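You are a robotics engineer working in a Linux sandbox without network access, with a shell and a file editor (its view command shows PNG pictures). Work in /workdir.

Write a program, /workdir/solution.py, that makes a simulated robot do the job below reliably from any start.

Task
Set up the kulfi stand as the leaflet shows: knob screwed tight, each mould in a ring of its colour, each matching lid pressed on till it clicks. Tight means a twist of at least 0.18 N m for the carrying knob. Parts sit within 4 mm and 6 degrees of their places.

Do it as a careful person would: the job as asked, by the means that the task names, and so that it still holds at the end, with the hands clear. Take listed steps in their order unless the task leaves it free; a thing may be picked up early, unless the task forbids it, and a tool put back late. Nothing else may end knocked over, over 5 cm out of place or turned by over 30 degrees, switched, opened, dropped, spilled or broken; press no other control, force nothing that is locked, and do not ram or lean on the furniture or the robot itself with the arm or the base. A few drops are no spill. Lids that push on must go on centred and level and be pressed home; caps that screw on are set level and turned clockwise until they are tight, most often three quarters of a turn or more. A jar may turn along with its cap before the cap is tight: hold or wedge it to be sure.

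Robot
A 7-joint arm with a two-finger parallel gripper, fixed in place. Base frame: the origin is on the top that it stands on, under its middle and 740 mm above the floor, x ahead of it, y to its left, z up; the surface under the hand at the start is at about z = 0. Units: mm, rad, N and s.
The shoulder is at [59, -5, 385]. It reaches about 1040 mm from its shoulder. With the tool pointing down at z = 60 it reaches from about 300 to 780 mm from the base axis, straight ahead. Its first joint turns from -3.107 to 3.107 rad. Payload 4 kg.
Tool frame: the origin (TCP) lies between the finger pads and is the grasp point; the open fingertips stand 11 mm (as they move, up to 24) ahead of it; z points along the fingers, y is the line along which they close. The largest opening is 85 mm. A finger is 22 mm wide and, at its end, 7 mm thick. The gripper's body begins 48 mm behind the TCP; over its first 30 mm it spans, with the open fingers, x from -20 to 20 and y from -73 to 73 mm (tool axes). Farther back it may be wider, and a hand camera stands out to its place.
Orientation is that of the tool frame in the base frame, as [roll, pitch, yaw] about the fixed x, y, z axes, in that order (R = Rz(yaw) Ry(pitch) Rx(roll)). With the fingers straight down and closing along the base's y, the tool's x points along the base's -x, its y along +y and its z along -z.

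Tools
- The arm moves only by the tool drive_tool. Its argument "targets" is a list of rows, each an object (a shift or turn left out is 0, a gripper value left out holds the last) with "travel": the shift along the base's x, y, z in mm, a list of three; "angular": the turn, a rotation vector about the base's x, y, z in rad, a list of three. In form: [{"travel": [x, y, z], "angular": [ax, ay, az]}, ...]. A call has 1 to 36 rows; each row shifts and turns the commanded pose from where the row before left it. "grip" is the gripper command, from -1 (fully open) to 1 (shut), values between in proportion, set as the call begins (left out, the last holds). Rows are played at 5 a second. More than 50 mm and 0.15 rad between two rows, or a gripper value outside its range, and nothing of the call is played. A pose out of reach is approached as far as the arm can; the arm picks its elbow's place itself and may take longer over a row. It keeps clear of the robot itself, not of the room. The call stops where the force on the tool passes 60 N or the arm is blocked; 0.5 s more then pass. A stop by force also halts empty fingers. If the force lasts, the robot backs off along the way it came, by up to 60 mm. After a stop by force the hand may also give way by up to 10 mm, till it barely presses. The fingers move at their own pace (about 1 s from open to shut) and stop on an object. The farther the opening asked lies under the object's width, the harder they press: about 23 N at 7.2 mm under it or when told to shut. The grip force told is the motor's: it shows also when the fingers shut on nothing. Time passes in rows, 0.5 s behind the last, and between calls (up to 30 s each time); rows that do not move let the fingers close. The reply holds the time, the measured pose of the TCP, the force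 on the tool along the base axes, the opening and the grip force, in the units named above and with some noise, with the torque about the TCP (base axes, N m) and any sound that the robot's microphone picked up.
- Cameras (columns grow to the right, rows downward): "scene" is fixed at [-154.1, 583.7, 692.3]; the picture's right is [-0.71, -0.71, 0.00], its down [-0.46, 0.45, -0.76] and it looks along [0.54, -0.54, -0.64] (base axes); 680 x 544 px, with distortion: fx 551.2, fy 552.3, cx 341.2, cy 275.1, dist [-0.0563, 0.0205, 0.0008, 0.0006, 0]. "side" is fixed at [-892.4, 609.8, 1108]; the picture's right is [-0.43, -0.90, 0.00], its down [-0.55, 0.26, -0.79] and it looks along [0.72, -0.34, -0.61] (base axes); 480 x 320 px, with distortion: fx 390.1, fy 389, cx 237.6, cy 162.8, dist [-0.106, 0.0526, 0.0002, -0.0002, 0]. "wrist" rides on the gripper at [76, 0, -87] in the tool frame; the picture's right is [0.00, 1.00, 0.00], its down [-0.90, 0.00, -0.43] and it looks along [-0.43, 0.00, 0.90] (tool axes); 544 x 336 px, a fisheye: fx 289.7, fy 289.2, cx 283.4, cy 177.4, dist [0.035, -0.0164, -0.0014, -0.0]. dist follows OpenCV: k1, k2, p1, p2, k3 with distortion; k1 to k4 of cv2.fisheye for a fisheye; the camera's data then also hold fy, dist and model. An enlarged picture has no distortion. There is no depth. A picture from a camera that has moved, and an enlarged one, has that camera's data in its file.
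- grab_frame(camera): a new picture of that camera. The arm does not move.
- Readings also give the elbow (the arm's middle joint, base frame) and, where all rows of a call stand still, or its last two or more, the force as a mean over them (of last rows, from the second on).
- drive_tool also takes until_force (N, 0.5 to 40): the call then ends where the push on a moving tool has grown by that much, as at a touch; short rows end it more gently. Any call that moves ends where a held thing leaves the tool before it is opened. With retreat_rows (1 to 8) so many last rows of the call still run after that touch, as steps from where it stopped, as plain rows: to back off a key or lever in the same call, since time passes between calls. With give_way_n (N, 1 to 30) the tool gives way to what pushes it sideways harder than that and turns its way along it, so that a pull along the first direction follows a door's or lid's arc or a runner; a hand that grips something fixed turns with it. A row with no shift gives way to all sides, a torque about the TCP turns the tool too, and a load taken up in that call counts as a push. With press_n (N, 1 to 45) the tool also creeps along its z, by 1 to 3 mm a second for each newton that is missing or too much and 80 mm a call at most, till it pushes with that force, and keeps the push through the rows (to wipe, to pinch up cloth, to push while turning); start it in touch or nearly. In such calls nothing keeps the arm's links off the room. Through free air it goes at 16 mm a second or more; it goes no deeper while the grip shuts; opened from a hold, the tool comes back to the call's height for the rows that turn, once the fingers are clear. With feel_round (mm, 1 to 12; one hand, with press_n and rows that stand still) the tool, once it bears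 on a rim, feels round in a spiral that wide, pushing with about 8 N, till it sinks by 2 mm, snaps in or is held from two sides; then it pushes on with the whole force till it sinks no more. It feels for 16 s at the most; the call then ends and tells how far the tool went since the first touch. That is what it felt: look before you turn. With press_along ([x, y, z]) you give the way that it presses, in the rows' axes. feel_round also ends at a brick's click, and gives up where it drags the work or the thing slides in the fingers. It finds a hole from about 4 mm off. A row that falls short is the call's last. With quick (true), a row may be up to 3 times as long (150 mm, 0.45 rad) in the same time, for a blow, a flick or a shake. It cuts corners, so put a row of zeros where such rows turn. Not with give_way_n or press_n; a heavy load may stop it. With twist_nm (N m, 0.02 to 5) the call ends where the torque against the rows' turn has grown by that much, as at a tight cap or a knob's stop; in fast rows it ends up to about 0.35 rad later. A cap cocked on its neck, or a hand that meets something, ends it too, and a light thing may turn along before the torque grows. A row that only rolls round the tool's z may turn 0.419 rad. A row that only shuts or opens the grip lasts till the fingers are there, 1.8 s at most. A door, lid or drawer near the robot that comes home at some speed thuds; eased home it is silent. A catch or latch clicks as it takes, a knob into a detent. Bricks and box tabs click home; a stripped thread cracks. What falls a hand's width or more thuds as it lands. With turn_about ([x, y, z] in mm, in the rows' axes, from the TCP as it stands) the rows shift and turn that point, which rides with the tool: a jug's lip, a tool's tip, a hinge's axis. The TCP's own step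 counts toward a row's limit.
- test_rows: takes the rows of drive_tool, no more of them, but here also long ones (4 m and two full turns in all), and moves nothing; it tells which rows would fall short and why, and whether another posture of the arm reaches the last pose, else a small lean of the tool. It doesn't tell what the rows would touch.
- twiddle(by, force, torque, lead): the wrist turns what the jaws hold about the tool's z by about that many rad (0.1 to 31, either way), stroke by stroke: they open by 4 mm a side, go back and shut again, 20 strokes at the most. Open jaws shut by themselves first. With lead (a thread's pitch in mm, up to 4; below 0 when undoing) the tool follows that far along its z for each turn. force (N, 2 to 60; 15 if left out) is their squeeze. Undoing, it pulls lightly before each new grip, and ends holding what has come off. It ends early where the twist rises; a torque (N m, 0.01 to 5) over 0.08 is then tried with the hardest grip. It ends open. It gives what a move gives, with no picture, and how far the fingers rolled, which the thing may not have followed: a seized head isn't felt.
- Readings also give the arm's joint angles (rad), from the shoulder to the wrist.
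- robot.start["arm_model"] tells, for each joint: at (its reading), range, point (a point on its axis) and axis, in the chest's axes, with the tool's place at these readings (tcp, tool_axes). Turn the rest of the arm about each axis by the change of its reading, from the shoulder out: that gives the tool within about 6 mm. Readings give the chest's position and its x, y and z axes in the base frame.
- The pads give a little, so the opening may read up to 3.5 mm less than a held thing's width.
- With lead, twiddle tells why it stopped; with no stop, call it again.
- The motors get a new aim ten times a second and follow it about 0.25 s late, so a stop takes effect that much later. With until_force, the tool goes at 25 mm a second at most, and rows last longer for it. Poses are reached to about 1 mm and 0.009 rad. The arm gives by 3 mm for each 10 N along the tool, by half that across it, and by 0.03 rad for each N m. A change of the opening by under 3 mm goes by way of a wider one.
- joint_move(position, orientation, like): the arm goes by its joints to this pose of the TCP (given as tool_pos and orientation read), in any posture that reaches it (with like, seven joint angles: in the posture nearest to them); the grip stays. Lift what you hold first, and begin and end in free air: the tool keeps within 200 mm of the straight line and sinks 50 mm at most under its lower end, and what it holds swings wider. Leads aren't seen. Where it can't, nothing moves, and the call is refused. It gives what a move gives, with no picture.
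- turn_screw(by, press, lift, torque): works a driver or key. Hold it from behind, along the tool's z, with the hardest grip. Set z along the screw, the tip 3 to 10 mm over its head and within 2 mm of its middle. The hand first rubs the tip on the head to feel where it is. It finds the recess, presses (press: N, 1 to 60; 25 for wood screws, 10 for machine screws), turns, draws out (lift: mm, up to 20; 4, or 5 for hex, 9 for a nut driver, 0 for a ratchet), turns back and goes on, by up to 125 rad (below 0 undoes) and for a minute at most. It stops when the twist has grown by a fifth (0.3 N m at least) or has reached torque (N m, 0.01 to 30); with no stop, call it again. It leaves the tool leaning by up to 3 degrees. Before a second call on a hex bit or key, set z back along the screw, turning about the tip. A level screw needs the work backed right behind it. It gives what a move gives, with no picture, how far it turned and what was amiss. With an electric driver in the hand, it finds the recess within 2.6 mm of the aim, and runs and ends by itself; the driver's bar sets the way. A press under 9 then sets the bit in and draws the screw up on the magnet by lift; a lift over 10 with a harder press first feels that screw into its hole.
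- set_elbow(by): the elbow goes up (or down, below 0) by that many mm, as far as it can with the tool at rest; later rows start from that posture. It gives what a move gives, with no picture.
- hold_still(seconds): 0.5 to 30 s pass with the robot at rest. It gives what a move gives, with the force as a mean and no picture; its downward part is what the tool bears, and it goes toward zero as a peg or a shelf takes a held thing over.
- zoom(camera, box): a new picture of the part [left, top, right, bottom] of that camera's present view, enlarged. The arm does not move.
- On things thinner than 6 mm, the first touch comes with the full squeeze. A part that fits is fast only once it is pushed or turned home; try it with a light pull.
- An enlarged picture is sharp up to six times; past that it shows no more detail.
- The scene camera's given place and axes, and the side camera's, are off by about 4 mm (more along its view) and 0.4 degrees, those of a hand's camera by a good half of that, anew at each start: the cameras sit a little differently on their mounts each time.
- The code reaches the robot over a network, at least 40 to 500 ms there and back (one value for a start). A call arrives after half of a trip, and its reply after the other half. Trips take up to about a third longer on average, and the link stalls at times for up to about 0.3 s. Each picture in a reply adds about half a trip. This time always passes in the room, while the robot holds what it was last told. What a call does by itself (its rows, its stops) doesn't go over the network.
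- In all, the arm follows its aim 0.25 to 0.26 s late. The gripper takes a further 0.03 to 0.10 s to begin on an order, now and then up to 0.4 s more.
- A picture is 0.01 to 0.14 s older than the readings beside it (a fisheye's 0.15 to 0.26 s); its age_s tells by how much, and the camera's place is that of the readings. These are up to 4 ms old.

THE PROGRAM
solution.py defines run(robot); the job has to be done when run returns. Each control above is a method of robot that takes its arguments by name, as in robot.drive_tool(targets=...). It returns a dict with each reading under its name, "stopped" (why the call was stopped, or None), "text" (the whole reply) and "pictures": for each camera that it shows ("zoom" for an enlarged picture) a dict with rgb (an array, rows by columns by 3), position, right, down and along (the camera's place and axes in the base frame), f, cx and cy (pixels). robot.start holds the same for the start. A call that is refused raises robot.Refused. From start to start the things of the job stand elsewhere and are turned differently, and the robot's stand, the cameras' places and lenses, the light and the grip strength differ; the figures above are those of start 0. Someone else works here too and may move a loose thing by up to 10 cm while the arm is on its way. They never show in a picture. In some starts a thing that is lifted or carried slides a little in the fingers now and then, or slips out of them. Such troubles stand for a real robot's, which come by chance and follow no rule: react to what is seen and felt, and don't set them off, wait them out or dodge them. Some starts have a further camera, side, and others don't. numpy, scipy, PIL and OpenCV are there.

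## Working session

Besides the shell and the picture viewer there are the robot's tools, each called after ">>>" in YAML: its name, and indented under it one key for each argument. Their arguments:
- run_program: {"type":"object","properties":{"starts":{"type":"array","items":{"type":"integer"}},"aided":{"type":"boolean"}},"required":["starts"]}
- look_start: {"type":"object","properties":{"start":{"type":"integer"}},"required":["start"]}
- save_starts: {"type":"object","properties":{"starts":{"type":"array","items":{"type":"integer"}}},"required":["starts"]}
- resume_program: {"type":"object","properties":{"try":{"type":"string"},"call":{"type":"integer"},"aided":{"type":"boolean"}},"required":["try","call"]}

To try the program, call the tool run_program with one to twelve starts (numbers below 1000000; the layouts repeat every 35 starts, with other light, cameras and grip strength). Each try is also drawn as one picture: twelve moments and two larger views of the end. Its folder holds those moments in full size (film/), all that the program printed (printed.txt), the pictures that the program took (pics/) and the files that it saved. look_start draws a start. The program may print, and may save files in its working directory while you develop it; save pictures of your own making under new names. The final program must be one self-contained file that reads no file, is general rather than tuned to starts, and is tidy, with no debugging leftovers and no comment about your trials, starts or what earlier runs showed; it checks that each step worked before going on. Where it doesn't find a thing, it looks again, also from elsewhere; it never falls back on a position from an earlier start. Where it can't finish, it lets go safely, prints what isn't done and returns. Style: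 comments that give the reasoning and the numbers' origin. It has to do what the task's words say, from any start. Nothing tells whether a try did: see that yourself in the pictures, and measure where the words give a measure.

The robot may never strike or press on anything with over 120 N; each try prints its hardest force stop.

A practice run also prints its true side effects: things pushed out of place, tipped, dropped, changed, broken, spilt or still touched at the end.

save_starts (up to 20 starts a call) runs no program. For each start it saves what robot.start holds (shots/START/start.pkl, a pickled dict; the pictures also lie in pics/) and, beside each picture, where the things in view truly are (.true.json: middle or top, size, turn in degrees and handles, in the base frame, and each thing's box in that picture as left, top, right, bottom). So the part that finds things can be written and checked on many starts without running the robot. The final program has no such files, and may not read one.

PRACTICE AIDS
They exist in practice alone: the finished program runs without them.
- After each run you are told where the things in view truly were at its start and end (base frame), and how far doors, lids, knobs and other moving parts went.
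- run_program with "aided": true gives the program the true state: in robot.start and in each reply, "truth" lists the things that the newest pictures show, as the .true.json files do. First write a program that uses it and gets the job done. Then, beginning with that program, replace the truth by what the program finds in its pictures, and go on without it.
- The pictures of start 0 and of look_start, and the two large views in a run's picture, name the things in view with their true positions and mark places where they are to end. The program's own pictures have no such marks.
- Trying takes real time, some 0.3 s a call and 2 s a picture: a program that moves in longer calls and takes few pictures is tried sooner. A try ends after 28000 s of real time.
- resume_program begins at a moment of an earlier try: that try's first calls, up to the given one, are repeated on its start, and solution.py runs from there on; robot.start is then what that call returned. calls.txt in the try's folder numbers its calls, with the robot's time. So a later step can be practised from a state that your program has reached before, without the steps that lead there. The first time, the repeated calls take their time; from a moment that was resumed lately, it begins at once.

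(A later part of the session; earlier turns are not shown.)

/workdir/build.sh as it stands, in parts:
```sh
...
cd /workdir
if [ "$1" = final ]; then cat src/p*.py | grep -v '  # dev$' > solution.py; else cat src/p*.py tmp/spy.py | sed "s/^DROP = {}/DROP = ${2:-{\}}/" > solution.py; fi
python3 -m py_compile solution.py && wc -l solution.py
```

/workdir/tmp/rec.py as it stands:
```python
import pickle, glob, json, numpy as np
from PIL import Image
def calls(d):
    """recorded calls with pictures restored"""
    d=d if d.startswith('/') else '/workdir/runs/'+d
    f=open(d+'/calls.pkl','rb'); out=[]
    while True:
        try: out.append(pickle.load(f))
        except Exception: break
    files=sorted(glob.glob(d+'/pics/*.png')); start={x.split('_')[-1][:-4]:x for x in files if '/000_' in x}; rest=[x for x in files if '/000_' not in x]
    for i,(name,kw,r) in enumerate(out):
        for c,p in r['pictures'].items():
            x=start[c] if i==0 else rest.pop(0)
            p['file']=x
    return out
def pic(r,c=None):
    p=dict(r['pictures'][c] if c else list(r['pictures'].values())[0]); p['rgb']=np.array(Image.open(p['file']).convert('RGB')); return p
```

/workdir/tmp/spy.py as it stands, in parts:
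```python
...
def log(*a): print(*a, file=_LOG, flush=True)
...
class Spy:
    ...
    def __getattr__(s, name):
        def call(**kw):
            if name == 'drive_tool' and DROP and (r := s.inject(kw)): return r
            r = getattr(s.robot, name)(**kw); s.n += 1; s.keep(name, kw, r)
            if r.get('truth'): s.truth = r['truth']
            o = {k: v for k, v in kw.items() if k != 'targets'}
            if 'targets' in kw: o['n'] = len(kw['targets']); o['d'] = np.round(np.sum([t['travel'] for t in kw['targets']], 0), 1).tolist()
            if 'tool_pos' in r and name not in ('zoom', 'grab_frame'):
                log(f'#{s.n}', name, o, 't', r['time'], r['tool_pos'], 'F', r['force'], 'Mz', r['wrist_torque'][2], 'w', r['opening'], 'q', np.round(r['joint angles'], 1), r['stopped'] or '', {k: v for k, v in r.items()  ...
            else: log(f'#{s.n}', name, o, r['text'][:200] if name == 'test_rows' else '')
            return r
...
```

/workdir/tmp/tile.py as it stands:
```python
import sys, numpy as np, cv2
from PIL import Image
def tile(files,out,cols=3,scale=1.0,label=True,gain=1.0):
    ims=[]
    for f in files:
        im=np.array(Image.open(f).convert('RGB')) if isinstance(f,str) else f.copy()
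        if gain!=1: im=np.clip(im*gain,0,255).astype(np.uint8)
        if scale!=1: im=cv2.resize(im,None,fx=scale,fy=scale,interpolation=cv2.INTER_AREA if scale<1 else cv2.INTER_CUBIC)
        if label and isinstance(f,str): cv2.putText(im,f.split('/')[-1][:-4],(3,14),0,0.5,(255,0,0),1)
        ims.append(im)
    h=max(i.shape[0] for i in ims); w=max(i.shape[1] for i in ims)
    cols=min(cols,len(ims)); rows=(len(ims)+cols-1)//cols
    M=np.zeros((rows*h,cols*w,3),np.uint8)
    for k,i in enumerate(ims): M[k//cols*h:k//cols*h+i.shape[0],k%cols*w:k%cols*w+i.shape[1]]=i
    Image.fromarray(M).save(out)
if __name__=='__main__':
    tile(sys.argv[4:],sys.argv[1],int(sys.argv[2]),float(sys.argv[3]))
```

```bash
cd /workdir && cat src/p20_things.py src/p30_view.py
```

```text
# ---------------------------------------------------------------- the kit
# Sizes were measured in close pictures. A thing's own frame has its origin in the middle of its
# underside and z along its axis.

def circle(z, radius, middle=0.0):
    """Edge points about 3 mm apart, each with its tangent."""
    out = level(np.linspace(0, 2 * np.pi, int(np.clip(2 * radius, 24, 120)), endpoint=False))
    return np.stack([middle + radius * out + z * UP, np.cross(UP, out)], 1)


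def line(start, end):
    """Edge points about 4 mm apart, each with its tangent."""
    points = np.linspace(start, end, int(norm(end - start) / 4) + 2)[1:-1]
    return np.stack([points, 0 * points + unit(end - start)], 1)


RINGS = 62 * level(SIXTH * np.arange(6))    # the rack's rings, and the stand's seats under them


def rings(z, *radii):
    return [circle(z, radius, middle) for middle in RINGS for radius in radii]


COLOURS = ("pink", "yellow", "green")


@dataclass(frozen=True, eq=False, repr=False)
class Kind:
    name: str
    count: int
    outline: tuple        # (z, radius) up the round body
    face: list            # the level edges that show from above, all at one height
    edges: list           # further edges, which have others close beside them
    radius: float         # of the room that it takes
    colours: tuple = ("",)
    grip_z: float = 0     # the height at which the pads hold it,
    width: float = 0      # its width there,
    depth: float = 0      # and how far the fingertips reach beyond
    seat: float = 0       # the height of its underside when it is put on the stand,
    entry: float = 0      # and where it can first touch on the way there
    release: float = 8    # how much wider the fingers open to let it go

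    @property
    def height(self):
        return self.outline[-1][0]

    @property
    def lying(self):
        """How far its axis leans when it lies on its foot's edge and its widest part."""
        z, radius = max(self.outline, key=lambda point: point[1])
        return np.pi / 2 - np.arctan2(radius - self.outline[0][1], z)


STAND = Kind("stand", 1, ((7, 6.5), (72, 6.5), (74, 4), (87, 3.5)),
             [circle(7, 84.5)], rings(11, 15.9) + [circle(87, 3.1)], 85)
SPACER = Kind("spacer", 1, ((0, 12), (36, 12)), [circle(36, 11.75), circle(36, 8.2)], [circle(0, 11.5)], 12,
              ("white",), grip_z=28, width=24, depth=10, seat=7, entry=87)
RACK = Kind("rack", 1, ((6, 13), (30, 13)), rings(6, 24.8, 19.2), [circle(30, 12.7)], 87,
            grip_z=20, width=26, depth=9, seat=43, entry=87)
KNOB = Kind("knob", 1, ((0, 11), (14, 11), (22, 8), (34, 8), (41, 15), (53, 15), (57, 12)),
            [circle(53, 14.85)], [circle(57, 11.55), circle(41, 15), circle(0, 10.8)], 15,
            ("black",), grip_z=47, width=30, depth=10, seat=80, entry=87)
MOULD = Kind("mould", 6, ((0, 13), (80, 20)), [circle(80, 18.6), circle(80, 19.85)], [circle(0, 13)], 20,
             COLOURS, grip_z=77, width=40, depth=15, seat=7, entry=49)
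LID = Kind("lid", 6, ((0, 23), (12, 23), (13, 22)), [circle(12.7, 22.25)], [circle(0, 22.9), circle(0, 20.4)], 23,
           COLOURS, grip_z=7, width=46, depth=4.3, seat=77, entry=87, release=5)    # lids are only 16 mm apart
PARTS = (SPACER, RACK, KNOB, MOULD, LID)    # in the leaflet's order


# The robot's own base plate (a box: middle, half sizes) and its foot, column and mast (posts:
# middle of the lower end, radius, height), as measured in the pictures.
PLATE = np.array([10, 32, 68]), np.array([110, 183, 13])
POSTS = ((0, 0, 0), 135, 55), ((60, 0, 80), 60, 370), ((-40, 160, 80), 40, 820)


def signed_distance(beyond):
    """From a body, given how far a point is beyond each of its pairs of faces; below 0 inside."""
    return norm(np.maximum(beyond, 0)) + np.minimum(beyond.max(-1), 0)


def cylinder_distance(points, radius, height):
    return signed_distance(np.stack([norm(points[..., :2]) - radius,
                                     np.abs(points[..., 2] - height / 2) - height / 2], -1))


def robot_distance(points):
    return np.min([signed_distance(np.abs(points - PLATE[0]) - PLATE[1]),
                   *(cylinder_distance(points - foot, radius, height) for foot, radius, height in POSTS)], 0)


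@dataclass(eq=False)
class Thing:
    kind: Kind
    at: np.ndarray
    axes: np.ndarray = field(default_factory=lambda: np.eye(3))    # its x, y and z, as rows
    colour: str = ""

    def __str__(self):
        return f"{self.colour} {self.kind.name}".strip()

    def world(self, points):
        return self.at + points @ self.axes

    def own(self, points):
        return (points - self.at) @ self.axes.T

    @property
    def middle(self):
        return self.world(UP * self.kind.height / 2)

    @property
    def turn(self):
        return bearing(self.axes[0])

    @property
    def lowest(self):
        z, radius = np.transpose(self.kind.outline)
        return self.at[2] + np.min(z * self.axes[2, 2] - radius * norm(self.axes[2, :2]))

    @property
    def standing(self):
        """Whether it is upright on the table."""
        return self.axes[2, 2] > 0.99 and abs(self.at[2]) < 3.5

    def leaning(self, lean, toward, middle):
        """A copy with its middle there and its top leaning toward this bearing."""
        axes = rot(lean * level(toward + np.pi / 2)).T
        return replace(self, at=middle - axes[2] * self.kind.height / 2, axes=axes)

    def moved(self, shift, turn=(0, 0, 0), about=None):
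        """A copy, turned (by default about its origin) and shifted."""
        about, matrix = self.at if about is None else about, rot(turn).T
        return replace(self, at=about + shift + (self.at - about) @ matrix, axes=self.axes @ matrix)

    def edges(self, eye, fine=True):
        """Edge points and tangents in its own frame: the circles, and the flanks as seen from `eye`."""
        eye, found = self.own(eye), self.kind.face + (self.kind.edges if fine or self.axes[2, 2] < 0.9 else [])
        for (z0, r0), (z1, r1) in zip(self.kind.outline, self.kind.outline[1:]):
            # A line of sight grazes a cone where its normal is square to that line.
            cosine = (r0 + (r1 - r0) * (eye[2] - z0) / (z1 - z0)) / (norm(eye[:2]) + 1e-6)
            if z1 - z0 > 10 and abs(cosine) < 0.95:
                for side in (-1, 1):
                    out = level(bearing(eye) + side * np.arccos(cosine))
                    found = found + [line(r0 * out + z0 * UP, r1 * out + z1 * UP)]
        return np.concatenate(found).transpose(1, 0, 2)

    def hides(self, points, eye):
        """Which points lie behind its body, taken a little smaller so as not to hide its own edges."""
        z, radius = np.transpose(self.kind.outline)
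        points, half = self.own(points), UP * self.kind.height / 2
        sight = unit(self.own(eye) - points)
        along = ((half - points) * sight).sum(1)[:, None] + np.linspace(-1, 1, 24) * np.hypot(half[2], radius.max())
        probes = points[:, None] + sight[:, None] * along[..., None]
        room = np.interp(probes[..., 2], np.clip(z, z[0] + 1, z[-1] - 1), radius - 0.7, 0, 0)
        return ((norm(probes[..., :2]) < room) & (along > 0)).any(1)

    def distance(self, points):
        """From its surface; a stand or a rack counts as a disc round its body."""
        points, kind = self.own(points), self.kind
        body = cylinder_distance(points, np.interp(points[..., 2], *np.transpose(kind.outline)), kind.height)
        return np.minimum(body, cylinder_distance(points, kind.radius, 8)) if kind in (STAND, RACK) else body

    def corners(self):
        return self.world(np.concatenate([circle(*point)[::3, 0] for point in self.kind.outline]))


# ---------------------------------------------------------------- pictures

EDGE = 0.008    # the least slope, in log colour per pixel, that stands out from the wood's grain


class View:
    """A picture with its camera model. `mount` corrects the camera's given place: a shift and a
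    turn, both in the camera's own axes. `hand` is (TCP, tool axes, opening) for the hand's camera."""

    def __init__(self, picture, mount=np.zeros(6), hand=None):
        self.given = (np.array(picture["position"], float),
                      np.array([picture[k] for k in ("right", "down", "along")], float))
        self.f = np.array([picture["f"], picture.get("fy", picture["f"])])
        self.c = np.array([picture["cx"], picture["cy"]])
        self.model, self.dist, self.hand = picture.get("model"), picture.get("dist"), hand
        self.remount(mount)
        # Logarithms make an edge as strong in shade as in light; the offset tames dark grain.
        # Brightness counts half, since shadows and grain change little else.
        log = cv2.GaussianBlur(np.log(picture["rgb"].astype(np.float32) + 14), (0, 0), 0.6)
        self.image = log - log.mean(-1, keepdims=True) / 2
        self.size = np.array(log.shape[1::-1])
        self.table = np.ones(log.shape[:2], np.uint8)    # where the table is in sight
        if hand:
            for side in (1, -1):
                sections = hand[0] + finger(hand[2]) * [1.1, side, 1] @ hand[1]
                for pair in zip(sections[:-1], sections[1:]):
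                    self.blank(np.concatenate(pair))
        self.table = cv2.erode(self.table, np.ones((7, 7), np.uint8), borderValue=0)
        self.clear = self.table.copy()                   # where the fingers hide nothing
        self.blank(PLATE[0] + PLATE[1] * block(*[(-1, 1)] * 3))
        for foot, radius, height in POSTS:
            self.blank(np.concatenate([circle(z, radius, foot)[::8, 0] for z in (0, height)]))

    def blank(self, corners):
        """Marks the convex body with these corners as hiding the table."""
        points = np.linspace(corners[:, None], corners[None], 12).reshape(-1, 3)
        points = points[(points - self.eye) @ self.axes[2] > 10]
        if len(points):
            cv2.fillConvexPoly(self.table, cv2.convexHull(self.project(points).astype(np.int32)), 0)

    def remount(self, mount):
        position, axes = self.given
        self.eye = position + mount[:3] @ axes
        self.axes = rot(mount[3:]).T @ axes

    def project(self, points):
        x, y, z = np.moveaxis((points - self.eye) @ self.axes.T, -1, 0)
        if self.model == "fisheye":
            r = np.hypot(x, y) + 1e-9
            angle = np.minimum(np.arctan2(r, z), 1.5)
            gain = angle * np.polyval([*self.dist[::-1], 1], angle ** 2) / r
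        else:
            gain = 1 / np.maximum(z, 1e-3)    # an enlarged picture has no distortion
        return np.clip(np.stack([x * gain, y * gain], -1) * self.f + self.c, -1e4, 1e4)

    def sample(self, pixels, image=None):
        grid = pixels.astype(np.float32)
        out = cv2.remap(self.image if image is None else image, grid if grid.ndim == 3 else grid[None],
                        None, cv2.INTER_LINEAR)
        return out if grid.ndim == 3 else out[0]

    def sees(self, points, things=()):
        """Which points are in the picture, and behind neither the fingers nor these things.
        What hides the table is taken to hide only low points."""
        pixels = self.project(points)
        seen = np.where(points[:, 2] < 50, self.sample(pixels, self.table), self.sample(pixels, self.clear)) > 0
        for thing in things:
            aside = norm(np.cross(unit(points - self.eye), thing.middle - self.eye))
            near = seen & (aside < 50)
            if near.any():
                seen[near] = ~thing.hides(points[near], self.eye)
        return seen

    def match(self, points, tangents, reach):
        """Looks for an edge up to `reach` mm across each model point. Returns the pixels found,
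        the normals, the edges' slopes and the pixels per mm."""
        pixels = self.project(points)
        along = unit(self.project(points + 0.2 * tangents) - pixels)
        normal = np.stack([-along[:, 1], along[:, 0]], -1)
        scale = self.f[0] / norm(points - self.eye)
        span = np.maximum(reach * scale, 1.5)
        n = int(np.clip(np.ceil(span.max() * 1.5), 4, 40))
        steps = np.linspace(-1, 1, 2 * n + 1)
        line = pixels[:, None] + normal[:, None] * (span[:, None] * steps)[..., None]
        # Colour difference across the edge, averaged over three places along it.
        slope = sum(self.sample(line + (0.75 * normal + s * along)[:, None])
                    - self.sample(line + (s * along - 0.75 * normal)[:, None]) for s in (-1.2, 0, 1.2))
        slope = np.sqrt((slope ** 2).mean(-1)) / 4.5
        peak = np.zeros_like(slope)
        peak[:, 1:-1] = (slope[:, 1:-1] >= slope[:, :-2]) & (slope[:, 1:-1] > slope[:, 2:])
        # The square root and the bell let a near, weaker edge win over a far, stronger one.
        best = np.clip((peak * np.sqrt(slope) * np.exp(-steps ** 2)).argmax(1), 1, 2 * n - 1)
        row = np.arange(len(points))
        a, b, c = (slope[row, best + k] for k in (-1, 0, 1))
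        between = np.clip((a - c) / np.minimum(2 * (a - 2 * b + c), -1e-9), -0.5, 0.5)
        found = pixels + normal * (span * (best + between - n) / n)[:, None]
        return found, normal, b * peak[row, best], scale


def fit(views, build, prior, reaches, others=(), remount=False):
    """Pulls the edges of the things `build(values)` onto the pictures' edges, from values of 0.

    `prior` is how large each value is expected to be, `reaches` how far (mm) to look for edges,
    from coarse to fine; `others` may hide edges. With `remount` the last six values are the camera's mount.
    Returns the values and the share of the edge points in sight that lie on an edge."""
    prior = np.array(prior, float)
    values, share = np.zeros(len(prior)), 0.0

    def misfits(values, matches):
        things, out = build(values), []
        for view, points, keep, found, normal, scale in matches:
            if remount:
                view.remount(values[-6:])
            points = np.concatenate([thing.world(own) for thing, own in zip(things, points)])[keep]
            out.append(((view.project(points) - found) * normal).sum(1) / scale)
        return np.concatenate(out)

    rounds = [reach for reach in reaches for _ in range(4)]
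    while rounds:
        reach = rounds.pop(0)
        things, matches, slopes = build(values), [], []
        for view in views:
            if remount:
                view.remount(values[-6:])
            own, tangents = zip(*(thing.edges(view.eye, fine=reach < 2.5) for thing in things))
            points = np.concatenate([thing.world(p) for thing, p in zip(things, own)])
            tangents = np.concatenate([t @ thing.axes for thing, t in zip(things, tangents)])
            keep = view.sees(points, [*things, *others])
            if keep.sum() >= 12:
                found, normal, slope, scale = view.match(points[keep], tangents[keep], reach)
                matches.append((view, own, keep, found, normal, scale))
                slopes.append(slope)
        if not matches:
            return values, 0.0
        slope = np.concatenate(slopes)
        # An edge is placed to about half a pixel, and the models hold to about a quarter mm.
        noise = np.hypot(0.5 / np.concatenate([match[-1] for match in matches]), 0.25)
        misfit = misfits(values, matches)
        jacobian = np.stack([(misfits(values + 1e-3 * step, matches) - misfit) / 1e-3
                             for step in np.diag(prior)], 1)
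        move = np.zeros(len(values))
        for _ in range(4):
            left = (misfit + jacobian @ move) / np.hypot(noise, 0.3 * reach)
            weight = np.clip(slope / EDGE - 0.5, 0, 1) / (1 + left ** 2) ** 2
            weighted = jacobian.T * (weight / noise ** 2 / 4)    # neighbours share their errors
            move = -np.linalg.solve(weighted @ jacobian + np.eye(len(values)),
                                    weighted @ misfit + values / prior)
        values = values + move * prior
        if np.abs(jacobian @ move).mean() < 0.04 * reach:    # settled: on to the next reach
            rounds = [r for r in rounds if r < reach]
        share = np.mean((slope > EDGE) & (np.abs(misfit + jacobian @ move) < 1.5 * noise))
    return values, share


def fit_standing(views, thing, reaches, others=()):
    """Fits where a thing stands and how it is turned."""
    def build(v):
        return [thing.moved([v[0], v[1], 0], v[2] * UP)]
    values, share = fit(views, build, [2 * reaches[0], 2 * reaches[0], 0.1], reaches, others)
    return build(values)[0], share


def fit_free(views, thing, reaches, others=()):
    """Fits a thing that may lie anyhow."""
    def build(v):
        return [thing.moved(v[:3], v[3:], thing.middle)]
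    values, share = fit(views, build, [reaches[0]] * 3 + [0.25] * 3, reaches, others)
    return build(values)[0], share
```

```bash
cd /workdir && cat src/p40_find.py
```

```text
# ---------------------------------------------------------------- finding things

class Plan:
    """The pictures, thrown onto level planes over a rectangle of the table. What lies in a plane
    keeps its true shape there and falls on the same spot from every picture."""

    def __init__(self, views, low, high, step):
        self.views, self.low, self.step = views, np.array(low, float), step
        x, y = np.meshgrid(*(np.arange(a, b, step) for a, b in zip(low, high)))
        self.points = np.stack([x, y, 0 * x], -1)
        self.known_edges = {}

    def layers(self, z):
        """For each picture, its colours in the plane and how much they count."""
        points = raised(self.points, z)
        for view in self.views:
            pixels = view.project(points)
            seen = cv2.erode(view.sample(pixels, view.table), np.ones((3, 3), np.uint8))
            yield view.sample(pixels), seen * ((view.eye[2] - z) / norm(points - view.eye)) ** 3

    def edges(self, z, faint=0.02):
        """Edge directions as complex numbers (doubled angle, length up to 1), and where they are known.
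        A slope of 0.02 per mm is above the grain and below the weakest edge of a part."""
        total, weights = 0, 1e-3
        for image, weight in self.layers(z):
            dx, dy = (cv2.Sobel(image, -1, *order) / (8 * self.step) for order in ((1, 0), (0, 1)))
            total += weight * ((dx + 1j * dy) ** 2).sum(-1) / ((dx ** 2 + dy ** 2).sum(-1) + faint ** 2)
            weights += weight
        return total / weights, weights > 0.02

    def peaks(self, score, least, apart):
        size = int(2 * apart / self.step) + 1
        found = np.argwhere((score > least) & (score == cv2.dilate(score, np.ones((size, size), np.uint8))))
        return sorted(map(tuple, found), key=lambda cell: -score[cell])

    def correlate(self, image, points, weights=1.0):
        """For each cell, the weighted mean of the image at these offsets from it."""
        half = int(np.abs(points[:, :2]).max() / self.step) + 2
        kernel = np.zeros((2 * half + 1,) * 2)
        np.add.at(kernel, tuple((np.round(points[:, 1::-1] / self.step).astype(int) + half).T), weights)
        return cv2.filter2D(image.astype(float), -1, kernel / len(points))

    def match(self, points, tangents):
        """For each cell, how well these level edges are matched when shifted there."""
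        z = round(points[:, 2].mean())
        if z not in self.known_edges:
            self.known_edges[z] = self.edges(z)
        (edges, known), normals = self.known_edges[z], -np.exp(2j * bearing(tangents))
        return (sum(self.correlate(part(edges), points, part(normals)) for part in (np.real, np.imag))
                / np.maximum(self.correlate(known, points), 0.7))

    def candidates(self, kind, z=0):
        """Where the face of this kind is matched when it stands at height z, best first."""
        points, tangents = np.concatenate(kind.face).transpose(1, 0, 2)
        turns = [rot(turn * UP).T for turn in (np.arange(0, SIXTH, 0.08) if kind is RACK else [0])]
        scores = [self.match(raised(points @ axes, z), tangents @ axes) for axes in turns]
        score, best = np.max(scores, 0), np.argmax(scores, 0)
        return [(score[cell], Thing(kind, raised(self.points[cell], z), turns[best[cell]]))
                for cell in self.peaks(score, 0.25, min(kind.radius, 30))]

    def stain(self, colour):
        """A function that gives, for the plane at a height, the share of the pictures with this colour
        there, less what is usual round about. One picture alone counts for half."""
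        stains = []
        for view, (image, weight) in zip(self.views, self.layers(0)):
            wood = np.median(image[weight >= 0.2 * weight.max()], 0)
            stains.append((colour_name(*tone(view.image - wood)) == colour) * view.table.astype(np.float32))

        @cache
        def layer(z):
            pixels = [view.project(raised(self.points, z)) for view in self.views]
            share = (sum(view.sample(p, stain) for view, p, stain in zip(self.views, pixels, stains))
                     / np.maximum(sum(view.sample(p, view.table) for view, p in zip(self.views, pixels)), 2))
            return share - 0.7 * cv2.GaussianBlur(share, (0, 0), 30 / self.step)
        return layer

    def cells(self, points):
        return tuple(np.clip(np.round((points[..., k] - self.low[k]) / self.step).astype(int),
                             0, self.points.shape[1 - k] - 1) for k in (1, 0))

    def paper(self, z):
        """From 0 to 1: how much bluer than the wood and the walls. Unseen spots get 0.3."""
        total, weights = 0.003, 0.01
        for image, weight in self.layers(z):
            blue = image[..., 2] - image[..., 0]
            if (weight > 0.05).any():
                total += weight * np.clip((blue - np.quantile(blue[weight > 0.05], 0.3)) / 0.3, 0, 1)
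                weights += weight
        return total / weights


def tone(colours):
    """Brightness, red over green and blue over green, of colours as a View holds them."""
    red, green, blue = np.moveaxis(colours, -1, 0)
    return (red + green + blue) * 2 / 3, red - green, blue - green


def tint(views, thing, points, others):
    """The tone at these points of a thing, against the wood round it, which takes out the light
    and the camera's cast."""
    wood = thing.at * [1, 1, 0] + np.concatenate([circle(0, thing.kind.radius + d)[:, 0] for d in (20, 35)])
    found = []
    for view in views:
        own, round_it = view.sees(points, others), view.sees(wood, [thing, *others])
        if own.mean() > 0.3 and round_it.sum() > 10:
            found.append(np.median(view.sample(view.project(points[own])), 0)
                         - np.median(view.sample(view.project(wood[round_it])), 0))
    return tone(np.median(found, 0) if found else np.zeros(3))


def colour_name(bright, red, blue):
    """By the hue. Against wood, pink lies at about 40 degrees, yellow at -80, green at -140, and
    black and white, which are only less brown, at 120."""
    hue = np.degrees(np.arctan2(blue, red))
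    grey = (80 < hue) & (hue < 165)
    return np.select([np.hypot(red, blue) < np.where(grey, 0.08, 0.2), grey & (bright < -0.25), grey,
                      np.abs(hue - 45) <= 35, np.abs(hue + 78) <= 32, np.abs(hue) > 110],
                     ["", "black", "white", *COLOURS], "")


def recognise(views, thing, others):
    """Fits the thing to the nearest pictures. Returns it, and how well its edges and colour bear it out."""
    kind, top = thing.kind, thing.world(thing.kind.face[0][:, 0])
    views = sorted((view for view in views if view.sees(top, others).mean() > 0.5),
                   key=lambda view: norm(view.eye - thing.at))[:6 if kind is LID else 3]    # a lid may glare
    thing, share = fit_standing(views[:3], thing, (4, 2.5, 1.5, 1.2), others)
    if share < 0.3:
        return thing, 0
    if kind is RACK:
        right = set(colour_name(*ring_tints(views, thing, others).T)) >= set(COLOURS)
    else:
        # The top's colour is read inside its rim; there a mould is dark, and a lid is not.
        patch = circle(kind.height, 10 if kind is SPACER else 0.55 * kind.radius)[:, 0]
        bright, *hue = tint(views, thing, thing.world(patch), others)
        thing.colour = str(colour_name(bright, *hue))
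        right = thing.colour in kind.colours and (kind is not MOULD or bright < -0.4)
        if kind is LID and not right and bright > 0 and share > 0.5:
            thing.colour, right = "pale", True
        log('     recognise', thing, thing.at, '%.2f' % share, np.r_[bright, hue], len(views))  # dev
    return thing, right * share * len(views)


def ring_tints(views, rack, others):
    return np.array([tint(views, rack, rack.world(circle(6, 22, middle)[:, 0]), others) for middle in RINGS])


def ring_colours(views, rack, others):
    """Opposite rings are alike. Of the three pairs, pink has the most red and blue, green the least red."""
    _, red, blue = ring_tints(views, rack, others).reshape(2, 3, 3).mean(0).T
    pink, green = np.argmax(red + blue), np.argmin(red)
    if pink == green or np.ptp(red) < 0.2:
        raise Trouble("the rings' colours are not to be made out")
    return ["pink" if k % 3 == pink else "green" if k % 3 == green else "yellow" for k in range(6)]


def find_parts(plan, kinds, present):
    """The parts that stand upright in a plan, apart from the things `present`, surest first."""
    candidates = [(score + (kind is RACK), thing) for kind in kinds for score, thing in plan.candidates(kind)[:30]]
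    found = {}
    for score, thing in sorted(candidates, key=lambda candidate: -candidate[0]):
        others, room = [*present, *found], 0.6 * min(thing.kind.radius, 25)
        if score > 0.42 and all(other.distance(thing.at + 4 * UP) > room for other in others):
            thing, support = recognise(plan.views, thing, others)
            if support:
                found[thing] = support
    return sorted(found, key=found.get, reverse=True)


def lies(part, middle):
    """The ways in which a part can come to rest: upright, on its side and, unless both ends
    are alike, on its head."""
    ways = [(0, 0)] + [(part.kind.lying, k * np.pi / 6) for k in range(12)] + [(np.pi, 0)] * (part.kind is not SPACER)
    return [replace(part, at=middle - UP * RACK.height / 2)] if part.kind is RACK else \
        [part.leaning(lean, toward, middle) for lean, toward in ways]


def can_lie(thing, others):
    """Whether it rests on the table or over the stand (the first of the others), in reach, and
    inside nothing that it does not fit on."""
    middle = thing.middle
    over_stand = norm((middle - others[0].at)[:2]) < 110

    def fits_on(other):
        return (over_stand and thing.axes[2, 2] > 0.97 and norm((middle - other.at)[:2]) < 6
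                and (other.kind is MOULD if thing.kind is LID else thing.kind is not MOULD))

    return (-4 < thing.lowest < (135 if over_stand else 8)
            and all(other.kind is RACK or other.distance(middle) > 3 or fits_on(other) for other in others)
            and 170 < norm((middle - SHOULDER)[:2]) < 1000 and abs(bearing(middle - SHOULDER)) < 2.1)


def best_guess(views, guesses, others):
    """Fits each guess. The best has the most edge points found, less half of those missed.
    Returns it and the share found."""
    def ranked(things, reaches):
        fits = [fit_free(views, thing, reaches, others) for thing in things]
        fits = [((1.5 * share - 0.5) * sum(view.sees(thing.world(thing.edges(view.eye)[0]), [thing, *others]).sum()
                                           for view in views), thing, share)
                for thing, share in fits if can_lie(thing, others)]
        return sorted(fits, key=lambda fitted: -fitted[0])

    fits = ranked([thing for _, thing, _ in ranked(guesses, (9, 5, 3))[:5]], (3, 1.5, 1))
    log('     guesses', *('%s %s %.2f %d |' % (t.middle.round(), t.axes[2].round(1), s, r) for r, t, s in fits))  # dev
    return fits[0][1:] if fits and fits[0][0] > 0 else (None, 0)


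def find_strayed(plan, part, places, others):
    """Finds a part that may lie anyhow: on the table, on the stand, or in one of its `places`.
    Guesses come from its outline and colour as seen from above. Returns it and the share of its edges found."""
    kind, guesses = part.kind, []
    if kind is RACK:
        guesses = [guess for z in (0, RACK.entry) for _, guess in plan.candidates(kind, z)[:8]]
        return best_guess(plan.views, guesses + places, others)
    for view in plan.views:
        for other in others:
            if other.colour == part.colour:
                view.blank(other.corners())
    stain, away = plan.stain(part.colour), norm((plan.points - others[0].at)[..., :2])
    body = np.concatenate([circle(z, 0.7 * np.interp(z, *np.transpose(kind.outline)))[::3, 0]
                           for z in np.linspace(2, kind.height - 2, 8)])
    for floor in (0, 7, 49, 88):    # the table, the stand, the rack, the moulds
        for way in lies(part, np.zeros(3)):
            way = way.moved((floor - way.lowest) * UP)
            z = floor + kind.height if abs(way.axes[2, 2]) > 0.9 else way.middle[2]    # its top, or its flanks
            points, tangents = way.edges(1e4 * UP)
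            points, tangents = way.world(points), tangents @ way.axes
            keep = (np.abs(points[:, 2] - z) < 5) & (np.abs(tangents[:, 2]) < 0.5)
            score = plan.match(points[keep], tangents[keep]) + plan.correlate(stain(round(z)), way.world(body))
            found = ((score[cell], way.moved(plan.points[cell]))
                     for cell in plan.peaks(score * (floor == 0 or away < 105), 0.4, 15)[:20])
            guesses += islice((guess for guess in found if can_lie(guess[1], others)), 3)
    guesses = sorted(guesses, key=lambda guess: -guess[0])[:24]
    log('     stained', *('%s %.2f |' % (g.middle.round(), s) for s, g in guesses[:24:2]))  # dev
    return best_guess(plan.views, [guess for _, guess in guesses] + places, others)


class Leaflet(Thing):
    """An A3 card that leans back by 30 degrees, with a prop reaching 200 mm behind its foot.
    Its x points back from the middle of the foot."""
    HALF, HEIGHT, LEAN, PROP = 210, 258, np.tan(np.radians(30)), 205
    CARD = np.array([(0, -HALF, 0), (0, HALF, 0), (HEIGHT * LEAN, HALF, HEIGHT), (HEIGHT * LEAN, -HALF, HEIGHT)])
    KIND = Kind("leaflet", 1, ((0, 0), (1, 0)), [line(a, b) for a, b in zip(CARD, np.roll(CARD, 1, 0))], [], 0)

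    def corners(self):
        return self.world(np.concatenate([self.CARD, self.CARD[:2] + [self.PROP, 0, 0]]))

    def distance(self, points):
        back, across, z = np.moveaxis(self.own(points), -1, 0)
        front = (z * self.LEAN - back) / np.hypot(1, self.LEAN)
        return np.max([front, back - self.PROP, np.abs(across) - self.HALF, z - self.HEIGHT], 0)

    def print_seen(self, views):
        """How much detail on its face is alike from different sides, as only a flat print's is."""
        across, z = np.meshgrid(np.arange(-200, 200, 5), np.arange(10, 150, 5))
        details = []
        for view in views:
            pixels = view.project(self.world(np.stack([z * self.LEAN, across, z], -1)))
            sharp, blurred = (cv2.GaussianBlur(view.sample(pixels), (0, 0), sigma) for sigma in (1.5, 4))
            details.append((sharp - blurred) * cv2.erode(view.sample(pixels, view.table), np.ones((9, 9)))[..., None])
        return np.mean(np.sum(details, 0) ** 2 - np.sum(np.square(details), 0))


def find_leaflet(plan):
    """Every spot on the border of a papery patch is tried as the middle of its foot. The table's
    own edge can look like that too, so the print decides between the best spots."""
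    heights = (0, 60, 120, 180)
    paper = [plan.paper(z) for z in heights]
    slope = np.stack(np.gradient(cv2.GaussianBlur(paper[0], (0, 0), 10 / plan.step))[::-1], -1)
    border = norm(slope) / plan.step > 0.008
    feet = plan.points[border]
    backs = bearing(slope[border])[:, None, None] + np.radians(np.arange(-9, 9.1, 1.5))[:, None]
    inner, ends = np.linspace(-1, 1, 9) * (Leaflet.HALF - 8), np.array([-1, 1]) * (Leaflet.HALF + 8)

    def mean(layer, across, back):
        points = feet[:, None, None] + level(backs + np.pi / 2) * across[:, None] + level(backs) * back
        return layer[plan.cells(points)].mean(-1)

    score = mean(paper[0], inner, 5) - mean(paper[0], inner, -7)
    for z, layer in zip(heights, paper):
        score += (mean(layer, inner, z * Leaflet.LEAN + 5) - mean(layer, ends, z * Leaflet.LEAN + 5)) / 2
    found = []
    for _ in range(5):
        best = np.unravel_index(score.argmax(), score.shape)
        leaflet = Leaflet(Leaflet.KIND, feet[best[0]], rot(backs[best][0] * UP).T)
        found.append(fit_standing(plan.views, leaflet, (12, 6, 4))[0])
        log('   leaflet?', leaflet.at, '%.1f %.2f ->' % (np.degrees(leaflet.turn), score[best]), found[-1].at, '%.1f print %.4f' % (np.degrees(found[-1].turn), found[-1].print_seen(plan.views)))  # dev
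        score[norm(feet - leaflet.at) < 120] = 0
    return max(found, key=lambda leaflet: leaflet.print_seen(plan.views))


def find_walls(plan, leaflet, things):
    """Walls have the table's colour, but a dark band shows where they meet it. They run about
    square to the leaflet, beyond it and all the things. Returns rows of (normal, distance)."""
    total, weights, disc = 0, 1e-3, np.ones((int(40 / plan.step) | 1,) * 2, np.uint8)
    wooden = cv2.dilate(plan.paper(0), disc) < 0.5
    for image, weight in plan.layers(0):
        weight = weight * cv2.erode((weight > 0).astype(np.uint8), disc) * wooden
        # The band is a fifth darker than what is beside it; the grain is much fainter.
        total += weight * np.clip(cv2.morphologyEx(image.mean(-1), cv2.MORPH_BLACKHAT, disc) / 0.08, 0, 1)
        weights += weight
    points, dark = plan.points[weights > 0.02], (total / weights)[weights > 0.02]
    inside = np.array([*leaflet.corners(), *(thing.at for thing in things)])
    sizes = np.array([0] * 6 + [thing.kind.radius for thing in things])

    def band(angle):
        """How dark the darkest line with this normal is, and where it begins."""
        normal, along = level(angle), level(angle + np.pi / 2)
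        beside = np.abs(points @ along - inside.mean(0) @ along) < 550
        bins = np.maximum(points[beside] @ normal / plan.step, 0).astype(int)
        share = np.bincount(bins, dark[beside], 999) / (np.bincount(bins, None, 999) + 60 / plan.step)
        least = max((inside @ normal + sizes).max() + 5, 400)    # the robot itself needs 400
        share[:int(least / plan.step)] = 0
        # Where no band shows, the hand still stays near the things.
        return share.max(), np.argmax(share > 0.75 * share.max()) * plan.step if share.max() > 0.35 else least + 120

    sides = leaflet.turn + np.pi / 2 * np.arange(-1, 2)
    askew = max(np.radians(np.arange(-12, 12.1, 0.5)), key=lambda a: sum(band(side + a)[0] ** 4 for side in sides))
    return [(level(side + askew), band(side + askew)[1]) for side in sides]
```

```bash
cd /workdir && python3 - <<'E'
p='tmp/spy.py'; s=open(p).read()
s=s.replace("t['travel'] for t in kw","t.get('travel',[0,0,0]) for t in kw")
s+='''
_run = run
def run(robot):
    import traceback
    try: _run(robot)
    except Exception as e:
        log(traceback.format_exc()); tb = traceback.extract_tb(e.__traceback__)
        print('CRASH', repr(e)[:200], [(f.name, f.lineno) for f in tb[-4:]])
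'''
open(p,'w').write(s)
E
grep -n "play" runs/025_start*/log.txt | cut -c1-420; echo; cat tmp/lg.sh; grep -n -B12 -A3 "TROUBLE" runs/025_start27/log.txt | cut -c1-230 | head -60
```

```text
runs/025_start0/log.txt:284:   play 12.1 14.6 0.690 | 12.7 14.6 0.694 | 14.3 14.6 0.698 | 14.5 14.6 0.697 | 16.2 14.6 0.689 | 17.3 14.6 0.671 | ([-1.1, 1.4, -0.5, -0.4], {'centre': [361.0, 56.0, 44.0], 'yaw': -45.0, 'tilt': 0, 'foot_top_z': [0.0, 87.0]}) ([-1.1, 0.4, 0.0, -0.4], {'centre': [361.0, 57.0, 58.0], 'yaw': -45.0, 'tilt': 0, 'foot_top_z': [43.0, 73.0]})

#!/bin/bash
# lg.sh run from to [width]: compact log between call numbers
awk -v a=$2 -v b=$3 '/^#[0-9]+ /{n=substr($1,2)+0} n>=a&&n<=b' /workdir/runs/$1/log.txt | grep -v recognise | sed -e 's/drive_tool //' -e "s/{'camera': 'wrist'.*//" -e "s/'turn_about': \[[^]]*\], //" -e "s/\('grip': -\?[01]\.[0-9][0-9]\)[0-9]*/\1/" -e "s/'d': \[0.0, 0.0, 0.0\]//" -e "s/'//g" -e "s/ q \[[^]]*\]//" -e "s/; the commanded pose is now the measured one//" | cut -c1-${4:-200}
63-#31 grab_frame {'camera': 'wrist'} 
64-     recognise green lid [ 356.34 -345.01    0.  ] 0.85 [-0.47 -0.49 -0.44] 1
65-     recognise yellow knob [ 432.75 -412.7     0.  ] 0.34 [-0.28  0.1  -1.28] 1
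66-     recognise yellow lid [ 484.03 -437.76    0.  ] 0.47 [-0.31  0.09 -1.29] 1
67-     recognise yellow lid [ 307.63 -212.69    0.  ] 0.67 [-0.18  0.1  -0.94] 1
68-     recognise spacer [ 276.58 -275.06    0.  ] 0.70 [-0.35 -0.05  0.06] 1
69-     recognise black knob [ 345.41 -213.67    0.  ] 0.46 [-0.31 -0.09  0.07] 1
70-     recognise knob [ 127.61 -160.45    0.  ] 0.32 [-1.23  0.07 -0.11] 1
71-     recognise lid [ 103.08 -116.48    0.  ] 0.44 [-1.01  0.07 -0.11] 1
72-   seen green lid [ 356.34 -345.01    0.  ] shift 1.1 err [-0.7, -0.0, -0.5]
73-   seen yellow lid [ 307.63 -212.69    0.  ] shift 2.1 err [-1.4, -0.7, -0.5]
74-   seen yellow lid [ 484.03 -437.76    0.  ] shift 2.6 err [-4.0, 0.2, -0.5]
75:TROUBLE the white spacer is not where it was
76-#32 drive_tool {'until_force': 10, 'n': 3, 'd': [0.0, 0.0, 53.4]} t 55.4 [277.5, -274.3, 179.6] F [0.6, 0.3, -0.2] Mz 0.01 w 42.4 q [-0.2  0.6  0.9  2.2 -0.8  0.7 -0.6]  
77-#33 drive_tool {'grip': -1.0, 'n': 1, 'd': [0.0, 0.0, 0.0]} t 56.8 [277.5, -274.4, 179.6] F [0.0, -0.2, 0.5] Mz -0.01 w 85.1 q [-0.2  0.6  0.9  2.2 -0.8  0.7 -0.6]  
78-#34 drive_tool {'n': 7, 'd': [-0.5, 0.1, 80.4]} t 58.9 [276.6, -273.5, 259.2] F [0.2, 0.2, 0.2] Mz -0.05 w 85.1 q [-0.   0.5  1.3  2.1 -0.6  1.  -1.2]  
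```

```bash
cd /workdir && ls runs/025_start27/pics | tail -20; grep -h "recognise.*spacer" runs/02[0-5]_*/log.txt | awk '{print}' | sed 's/  */ /g' | cut -c1-90 | sort | uniq | wc -l; grep -H "recognise.*spacer" runs/02[0-5]_*/log.txt | sed 's/  */ /g' | awk -F'] ' '$2+0>0.55' | sed -e 's/runs\///' -e 's/\/log.txt: recognise//' | awk '{k=$1; if(c[k]++<3) print}' | cut -c1-100
```

```text
044_wrist.json
044_wrist.png
046_wrist.json
046_wrist.png
049_wrist.json
049_wrist.png
051_zoom.json
051_zoom.png
054_zoom.json
054_zoom.png
056_zoom.json
056_zoom.png
060_wrist.json
060_wrist.png
068_zoom.json
068_zoom.png
074_zoom.json
074_zoom.png
078_wrist.json
078_wrist.png
196
020_start0 white spacer [521.44 41.19 0. ] 0.62 [ 0.19 -0.1 0.17] 3
020_start0 white spacer [521.63 41.36 0. ] 0.78 [ 0.16 -0.1 0.16] 1
020_start10 white spacer [373.15 322.46 0. ] 0.74 [ 0.27 -0.1 0.19] 3
020_start10 white spacer [373.06 324.17 0. ] 0.79 [-0.21 -0.07 0.1 ] 1
020_start16 white spacer [466.78 121.74 0. ] 0.63 [ 0.31 -0.1 0.22] 3
020_start16 white spacer [466.01 123.11 0. ] 0.77 [ 0.14 -0.11 0.17] 1
020_start22 white spacer [ 847.28 -151.65 0. ] 0.68 [ 0.25 -0.11 0.2 ] 3
020_start22 yellow spacer [-187.53 75.48 0. ] 0.58 [ 0.29 0.11 -0.19] 1
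020_start22 white spacer [ 847.91 -152.1 0. ] 0.81 [ 0.13 -0.07 0.06] 1
020_start3 white spacer [706.44 74.97 0. ] 0.71 [ 0.3 -0.11 0.19] 3
020_start3 yellow spacer [-18.17 326.45 0. ] 0.67 [ 0.54 0.24 -0.69] 1
020_start3 yellow spacer [147.73 563.49 0. ] 0.66 [-0.45 0.29 -0.18] 1
020_start32 white spacer [709.67 -88.55 0. ] 0.80 [ 0.31 -0.11 0.19] 3
020_start32 white spacer [709.91 -88.53 0. ] 0.85 [-0.02 -0.08 0.12] 1
020_start8 white spacer [373.18 206.25 0. ] 0.63 [ 0.24 -0.09 0.17] 3
020_start8 yellow spacer [ 50.45 572.54 0. ] 0.57 [-0.44 0.26 -0.19] 1
020_start8 white spacer [372.97 206. 0. ] 0.74 [ 0.07 -0.1 0.16] 1
021_start10 white spacer [373.61 322.05 0. ] 0.76 [ 0.3 -0.1 0.21] 3
021_start10 white spacer [373.33 324.35 0. ] 0.82 [-0.06 -0.08 0.13] 1
021_start13 white spacer [ 155.1 -140.2 0. ] 0.62 [ 0.11 -0.08 0.12] 1
021_start16 white spacer [466.58 121.85 0. ] 0.63 [ 0.29 -0.1 0.17] 3
021_start16 white spacer [466.86 121.96 0. ] 0.86 [ 0.14 -0.11 0.16] 1
021_start22 white spacer [ 847.4 -151.72 0. ] 0.64 [ 0.25 -0.09 0.21] 3
021_start22 white spacer [ 847.85 -151.85 0. ] 0.79 [ 0.13 -0.07 0.07] 1
021_start34 spacer [266.83 211.74 0. ] 0.58 [-0.32 -0.02 0.01] 1
021_start34 yellow spacer [221.56 269.32 0. ] 0.71 [-0.5 0.11 -0.23] 1
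021_start34 white spacer [ 448.35 -214.62 0. ] 0.76 [ 0.14 -0.1 0.16] 1
021_start8 white spacer [373.06 206.5 0. ] 0.64 [ 0.25 -0.09 0.17] 3
021_start8 white spacer [373.05 205.7 0. ] 0.71 [ 0.03 -0.1 0.16] 1
024_start0 white spacer [521.75 41.24 0. ] 0.65 [ 0.17 -0.1 0.17] 3
024_start0 white spacer [521.67 41.69 0. ] 0.72 [ 0.19 -0.1 0.16] 1
024_start10 white spacer [373.73 322.35 0. ] 0.70 [ 0.28 -0.1 0.19] 3
024_start10 white spacer [373.46 324.25 0. ] 0.82 [-0.01 -0.09 0.15] 1
024_start13 white spacer [ 154.22 -139.94 0. ] 0.60 [ 0.14 -0.09 0.12] 1
024_start16 white spacer [466.64 121.9 0. ] 0.65 [ 0.29 -0.11 0.17] 3
024_start16 spacer [135.06 579.12 0. ] 0.57 [-0.49 0.26 -0.18] 1
024_start16 white spacer [466.63 122.3 0. ] 0.90 [ 0.14 -0.11 0.17] 1
024_start32 white spacer [709.66 -88.15 0. ] 0.73 [ 0.3 -0.11 0.19] 3
024_start32 white spacer [710.14 -88.47 0. ] 0.82 [ 0.02 -0.09 0.13] 1
024_start34 spacer [271.43 272.51 0. ] 0.56 [-0.7 0.02 -0.02] 1
024_start34 white spacer [ 448.78 -214.6 0. ] 0.58 [ 0.22 -0.09 0.18] 3
024_start34 white spacer [ 448.91 -213.25 0. ] 0.68 [ 0.1 -0.11 0.16] 1
025_start0 white spacer [521.74 41.39 0. ] 0.61 [ 0.15 -0.09 0.17] 3
025_start0 white spacer [522.07 42.05 0. ] 0.67 [ 0.15 -0.11 0.18] 1
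025_start0 white spacer [550.22 85.15 0. ] 0.69 [ 0.07 -0.1 0.16] 1
025_start10 white spacer [373.49 322.21 0. ] 0.70 [ 0.29 -0.1 0.2 ] 3
025_start10 white spacer [373.41 324.06 0. ] 0.78 [-0.04 -0.08 0.14] 1
025_start14 white spacer [ 356.76 -196.53 0. ] 0.73 [ 0.27 -0.09 0.16] 3
025_start14 black spacer [ 61.4 327.32 0. ] 0.63 [-0.64 -0.02 0.09] 1
025_start14 white spacer [ 92.6 294.67 0. ] 0.63 [-0.03 -0.08 0.16] 1
025_start27 white spacer [ 277.04 -274.26 0. ] 0.57 [ 0.19 -0.09 0.14] 3
025_start27 spacer [ 276.58 -275.06 0. ] 0.70 [-0.35 -0.05 0.06] 1
025_start27 white spacer [ 275.99 -274.13 0. ] 0.69 [ 0.44 -0.13 0.2 ] 1
025_start32 white spacer [709.33 -87.67 0. ] 0.68 [ 0.3 -0.11 0.19] 3
025_start32 white spacer [710.31 -88.61 0. ] 0.78 [ 0.02 -0.09 0.14] 1
025_start5 white spacer [592.91 24.39 0. ] 0.74 [ 0.35 -0.1 0.2 ] 3
025_start5 yellow spacer [-49.52 359.56 0. ] 0.69 [ 0.43 0.17 -0.72] 1
025_start5 white spacer [592.91 25.6 0. ] 0.77 [ 0.49 -0.12 0.19] 1
```

```bash
cd /workdir && ls runs/025_start27/pics | head -40 | tr '\n' ' '; python3 -c "
import cv2
im=cv2.imread('runs/025_start27/pics/031_wrist.png'); 
cv2.imwrite('tmp/v.png',cv2.resize(im,None,fx=1.8,fy=1.8,interpolation=cv2.INTER_CUBIC))"
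```

```text
000_scene.json 000_scene.png 000_side.json 000_side.png 000_wrist.json 000_wrist.png 002_wrist.json 002_wrist.png 004_wrist.json 004_wrist.png 007_wrist.json 007_wrist.png 009_wrist.json 009_wrist.png 011_wrist.json 011_wrist.png 015_wrist.json 015_wrist.png 017_wrist.json 017_wrist.png 020_wrist.json 020_wrist.png 022_wrist.json 022_wrist.png 025_wrist.json 025_wrist.png 026_zoom.json 026_zoom.png 028_wrist.json 028_wrist.png 030_zoom.json 030_zoom.png 032_wrist.json 032_wrist.png 033_zoom.json 033_zoom.png 037_wrist.json 037_wrist.png 044_wrist.json 044_wrist.png [ WARN:0@0.007] global loadsave.cpp:275 findDecoder imread_('runs/025_start27/pics/031_wrist.png'): can't open/read file: check file path/integrity
Traceback (most recent call last):
  File "<string>", line 4, in <module>
    cv2.imwrite('tmp/v.png',cv2.resize(im,None,fx=1.8,fy=1.8,interpolation=cv2.INTER_CUBIC))
                            ~~~~~~~~~~^^^^^^^^^^^^^^^^^^^^^^^^^^^^^^^^^^^^^^^^^^^^^^^^^^^^^
cv2.error: OpenCV(4.12.0) /io/opencv/modules/imgproc/src/resize.cpp:4208: error: (-215:Assertion failed) !ssize.empty() in function 'resize'
```

View /workdir/tmp/v.png

```text
The path /workdir/tmp/v.png does not exist. Please provide a valid path.
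```

```bash
cd /workdir && python3 -c "
import cv2
im=cv2.imread('runs/025_start27/pics/037_wrist.png'); 
cv2.imwrite('tmp/v.png',cv2.resize(im,None,fx=1.8,fy=1.8,interpolation=cv2.INTER_CUBIC))"; cat tmp/lib.py
```

```text
import sys,glob,pickle,time; sys.path.insert(0,'/workdir/tmp')
from rec import calls,pic
from tile import tile
def log(*a): pass
for _f in sorted(glob.glob('/workdir/src/p*.py')): exec(compile(open(_f).read(),_f,'exec'))
np.set_printoptions(precision=2,suppress=True,linewidth=190)
NAME={'kulfi stand':STAND,'spacer tube':SPACER,'ring rack':RACK,'carrying knob':KNOB,'kulfi mould':MOULD,'mould lid':LID}
def views(d,kinds=('wrist',),mount=np.zeros(6)):
    C=calls(d); out=[]; st=C[0][2]
    for i,(n,k,r) in enumerate(C):
        if 'tool_pos' in r: st=r
        if i and r['pictures'] and k.get('camera')=='wrist' and list(r['pictures'])[0] in kinds:
            p=pic(r); v=View(p,mount,(np.array(st['tool_pos']),Rotation.from_euler('xyz',st['orientation']).as_matrix().T,st['opening'])); v.rgb=p['rgb']; v.n=i; v.truth=r.get('truth'); out.append(v)
    return out,C[0][2].get('truth')
def draw(v,things,scale=1,others=()):
    im=cv2.resize(np.clip(v.rgb*(150/np.percentile(v.rgb,70)),0,255).astype(np.uint8),None,fx=scale,fy=scale,interpolation=cv2.INTER_CUBIC)
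    for t in things:
        P=t.world(t.edges(v.eye)[0]); 
        for u in v.project(P[v.sees(P,[*things,*others])]): cv2.circle(im,tuple(int(x) for x in np.round(((u+.5)*scale-.5)*16)),12,(0,255,255),-1,cv2.LINE_AA,4)
    return im
import re
def setup(d):
    V,T=views(d,('wrist','zoom'))
    m=re.search(r'calibrate \[(.*?)\] \[(.*?)\] (0\.[789]|1)',open(f'/workdir/runs/{d}/log.txt').read())
    mount=np.r_[np.array(m[1].split(),float)[3:],np.array(m[2].split(),float)/1000]
    m=re.search(r'^leaflet \[(.*?)\] (\S+)',open(f'/workdir/runs/{d}/log.txt').read(),re.M)
    L=Leaflet(Leaflet.KIND,np.array(m[1].split(),float),rot(np.radians(float(m[2]))*UP).T)
    for v in V: v.remount(mount); v.blank(L.corners())
    return {v.n:v for v in V},T
def things(T):
    out=[]
    for t in T:
        k=NAME[t['name']]; out.append(Thing(k,np.array(t['centre'])-UP*k.height/2,rot(np.radians(t['yaw'])*UP).T))
    return sorted(out,key=lambda t:t.kind is not STAND)
```

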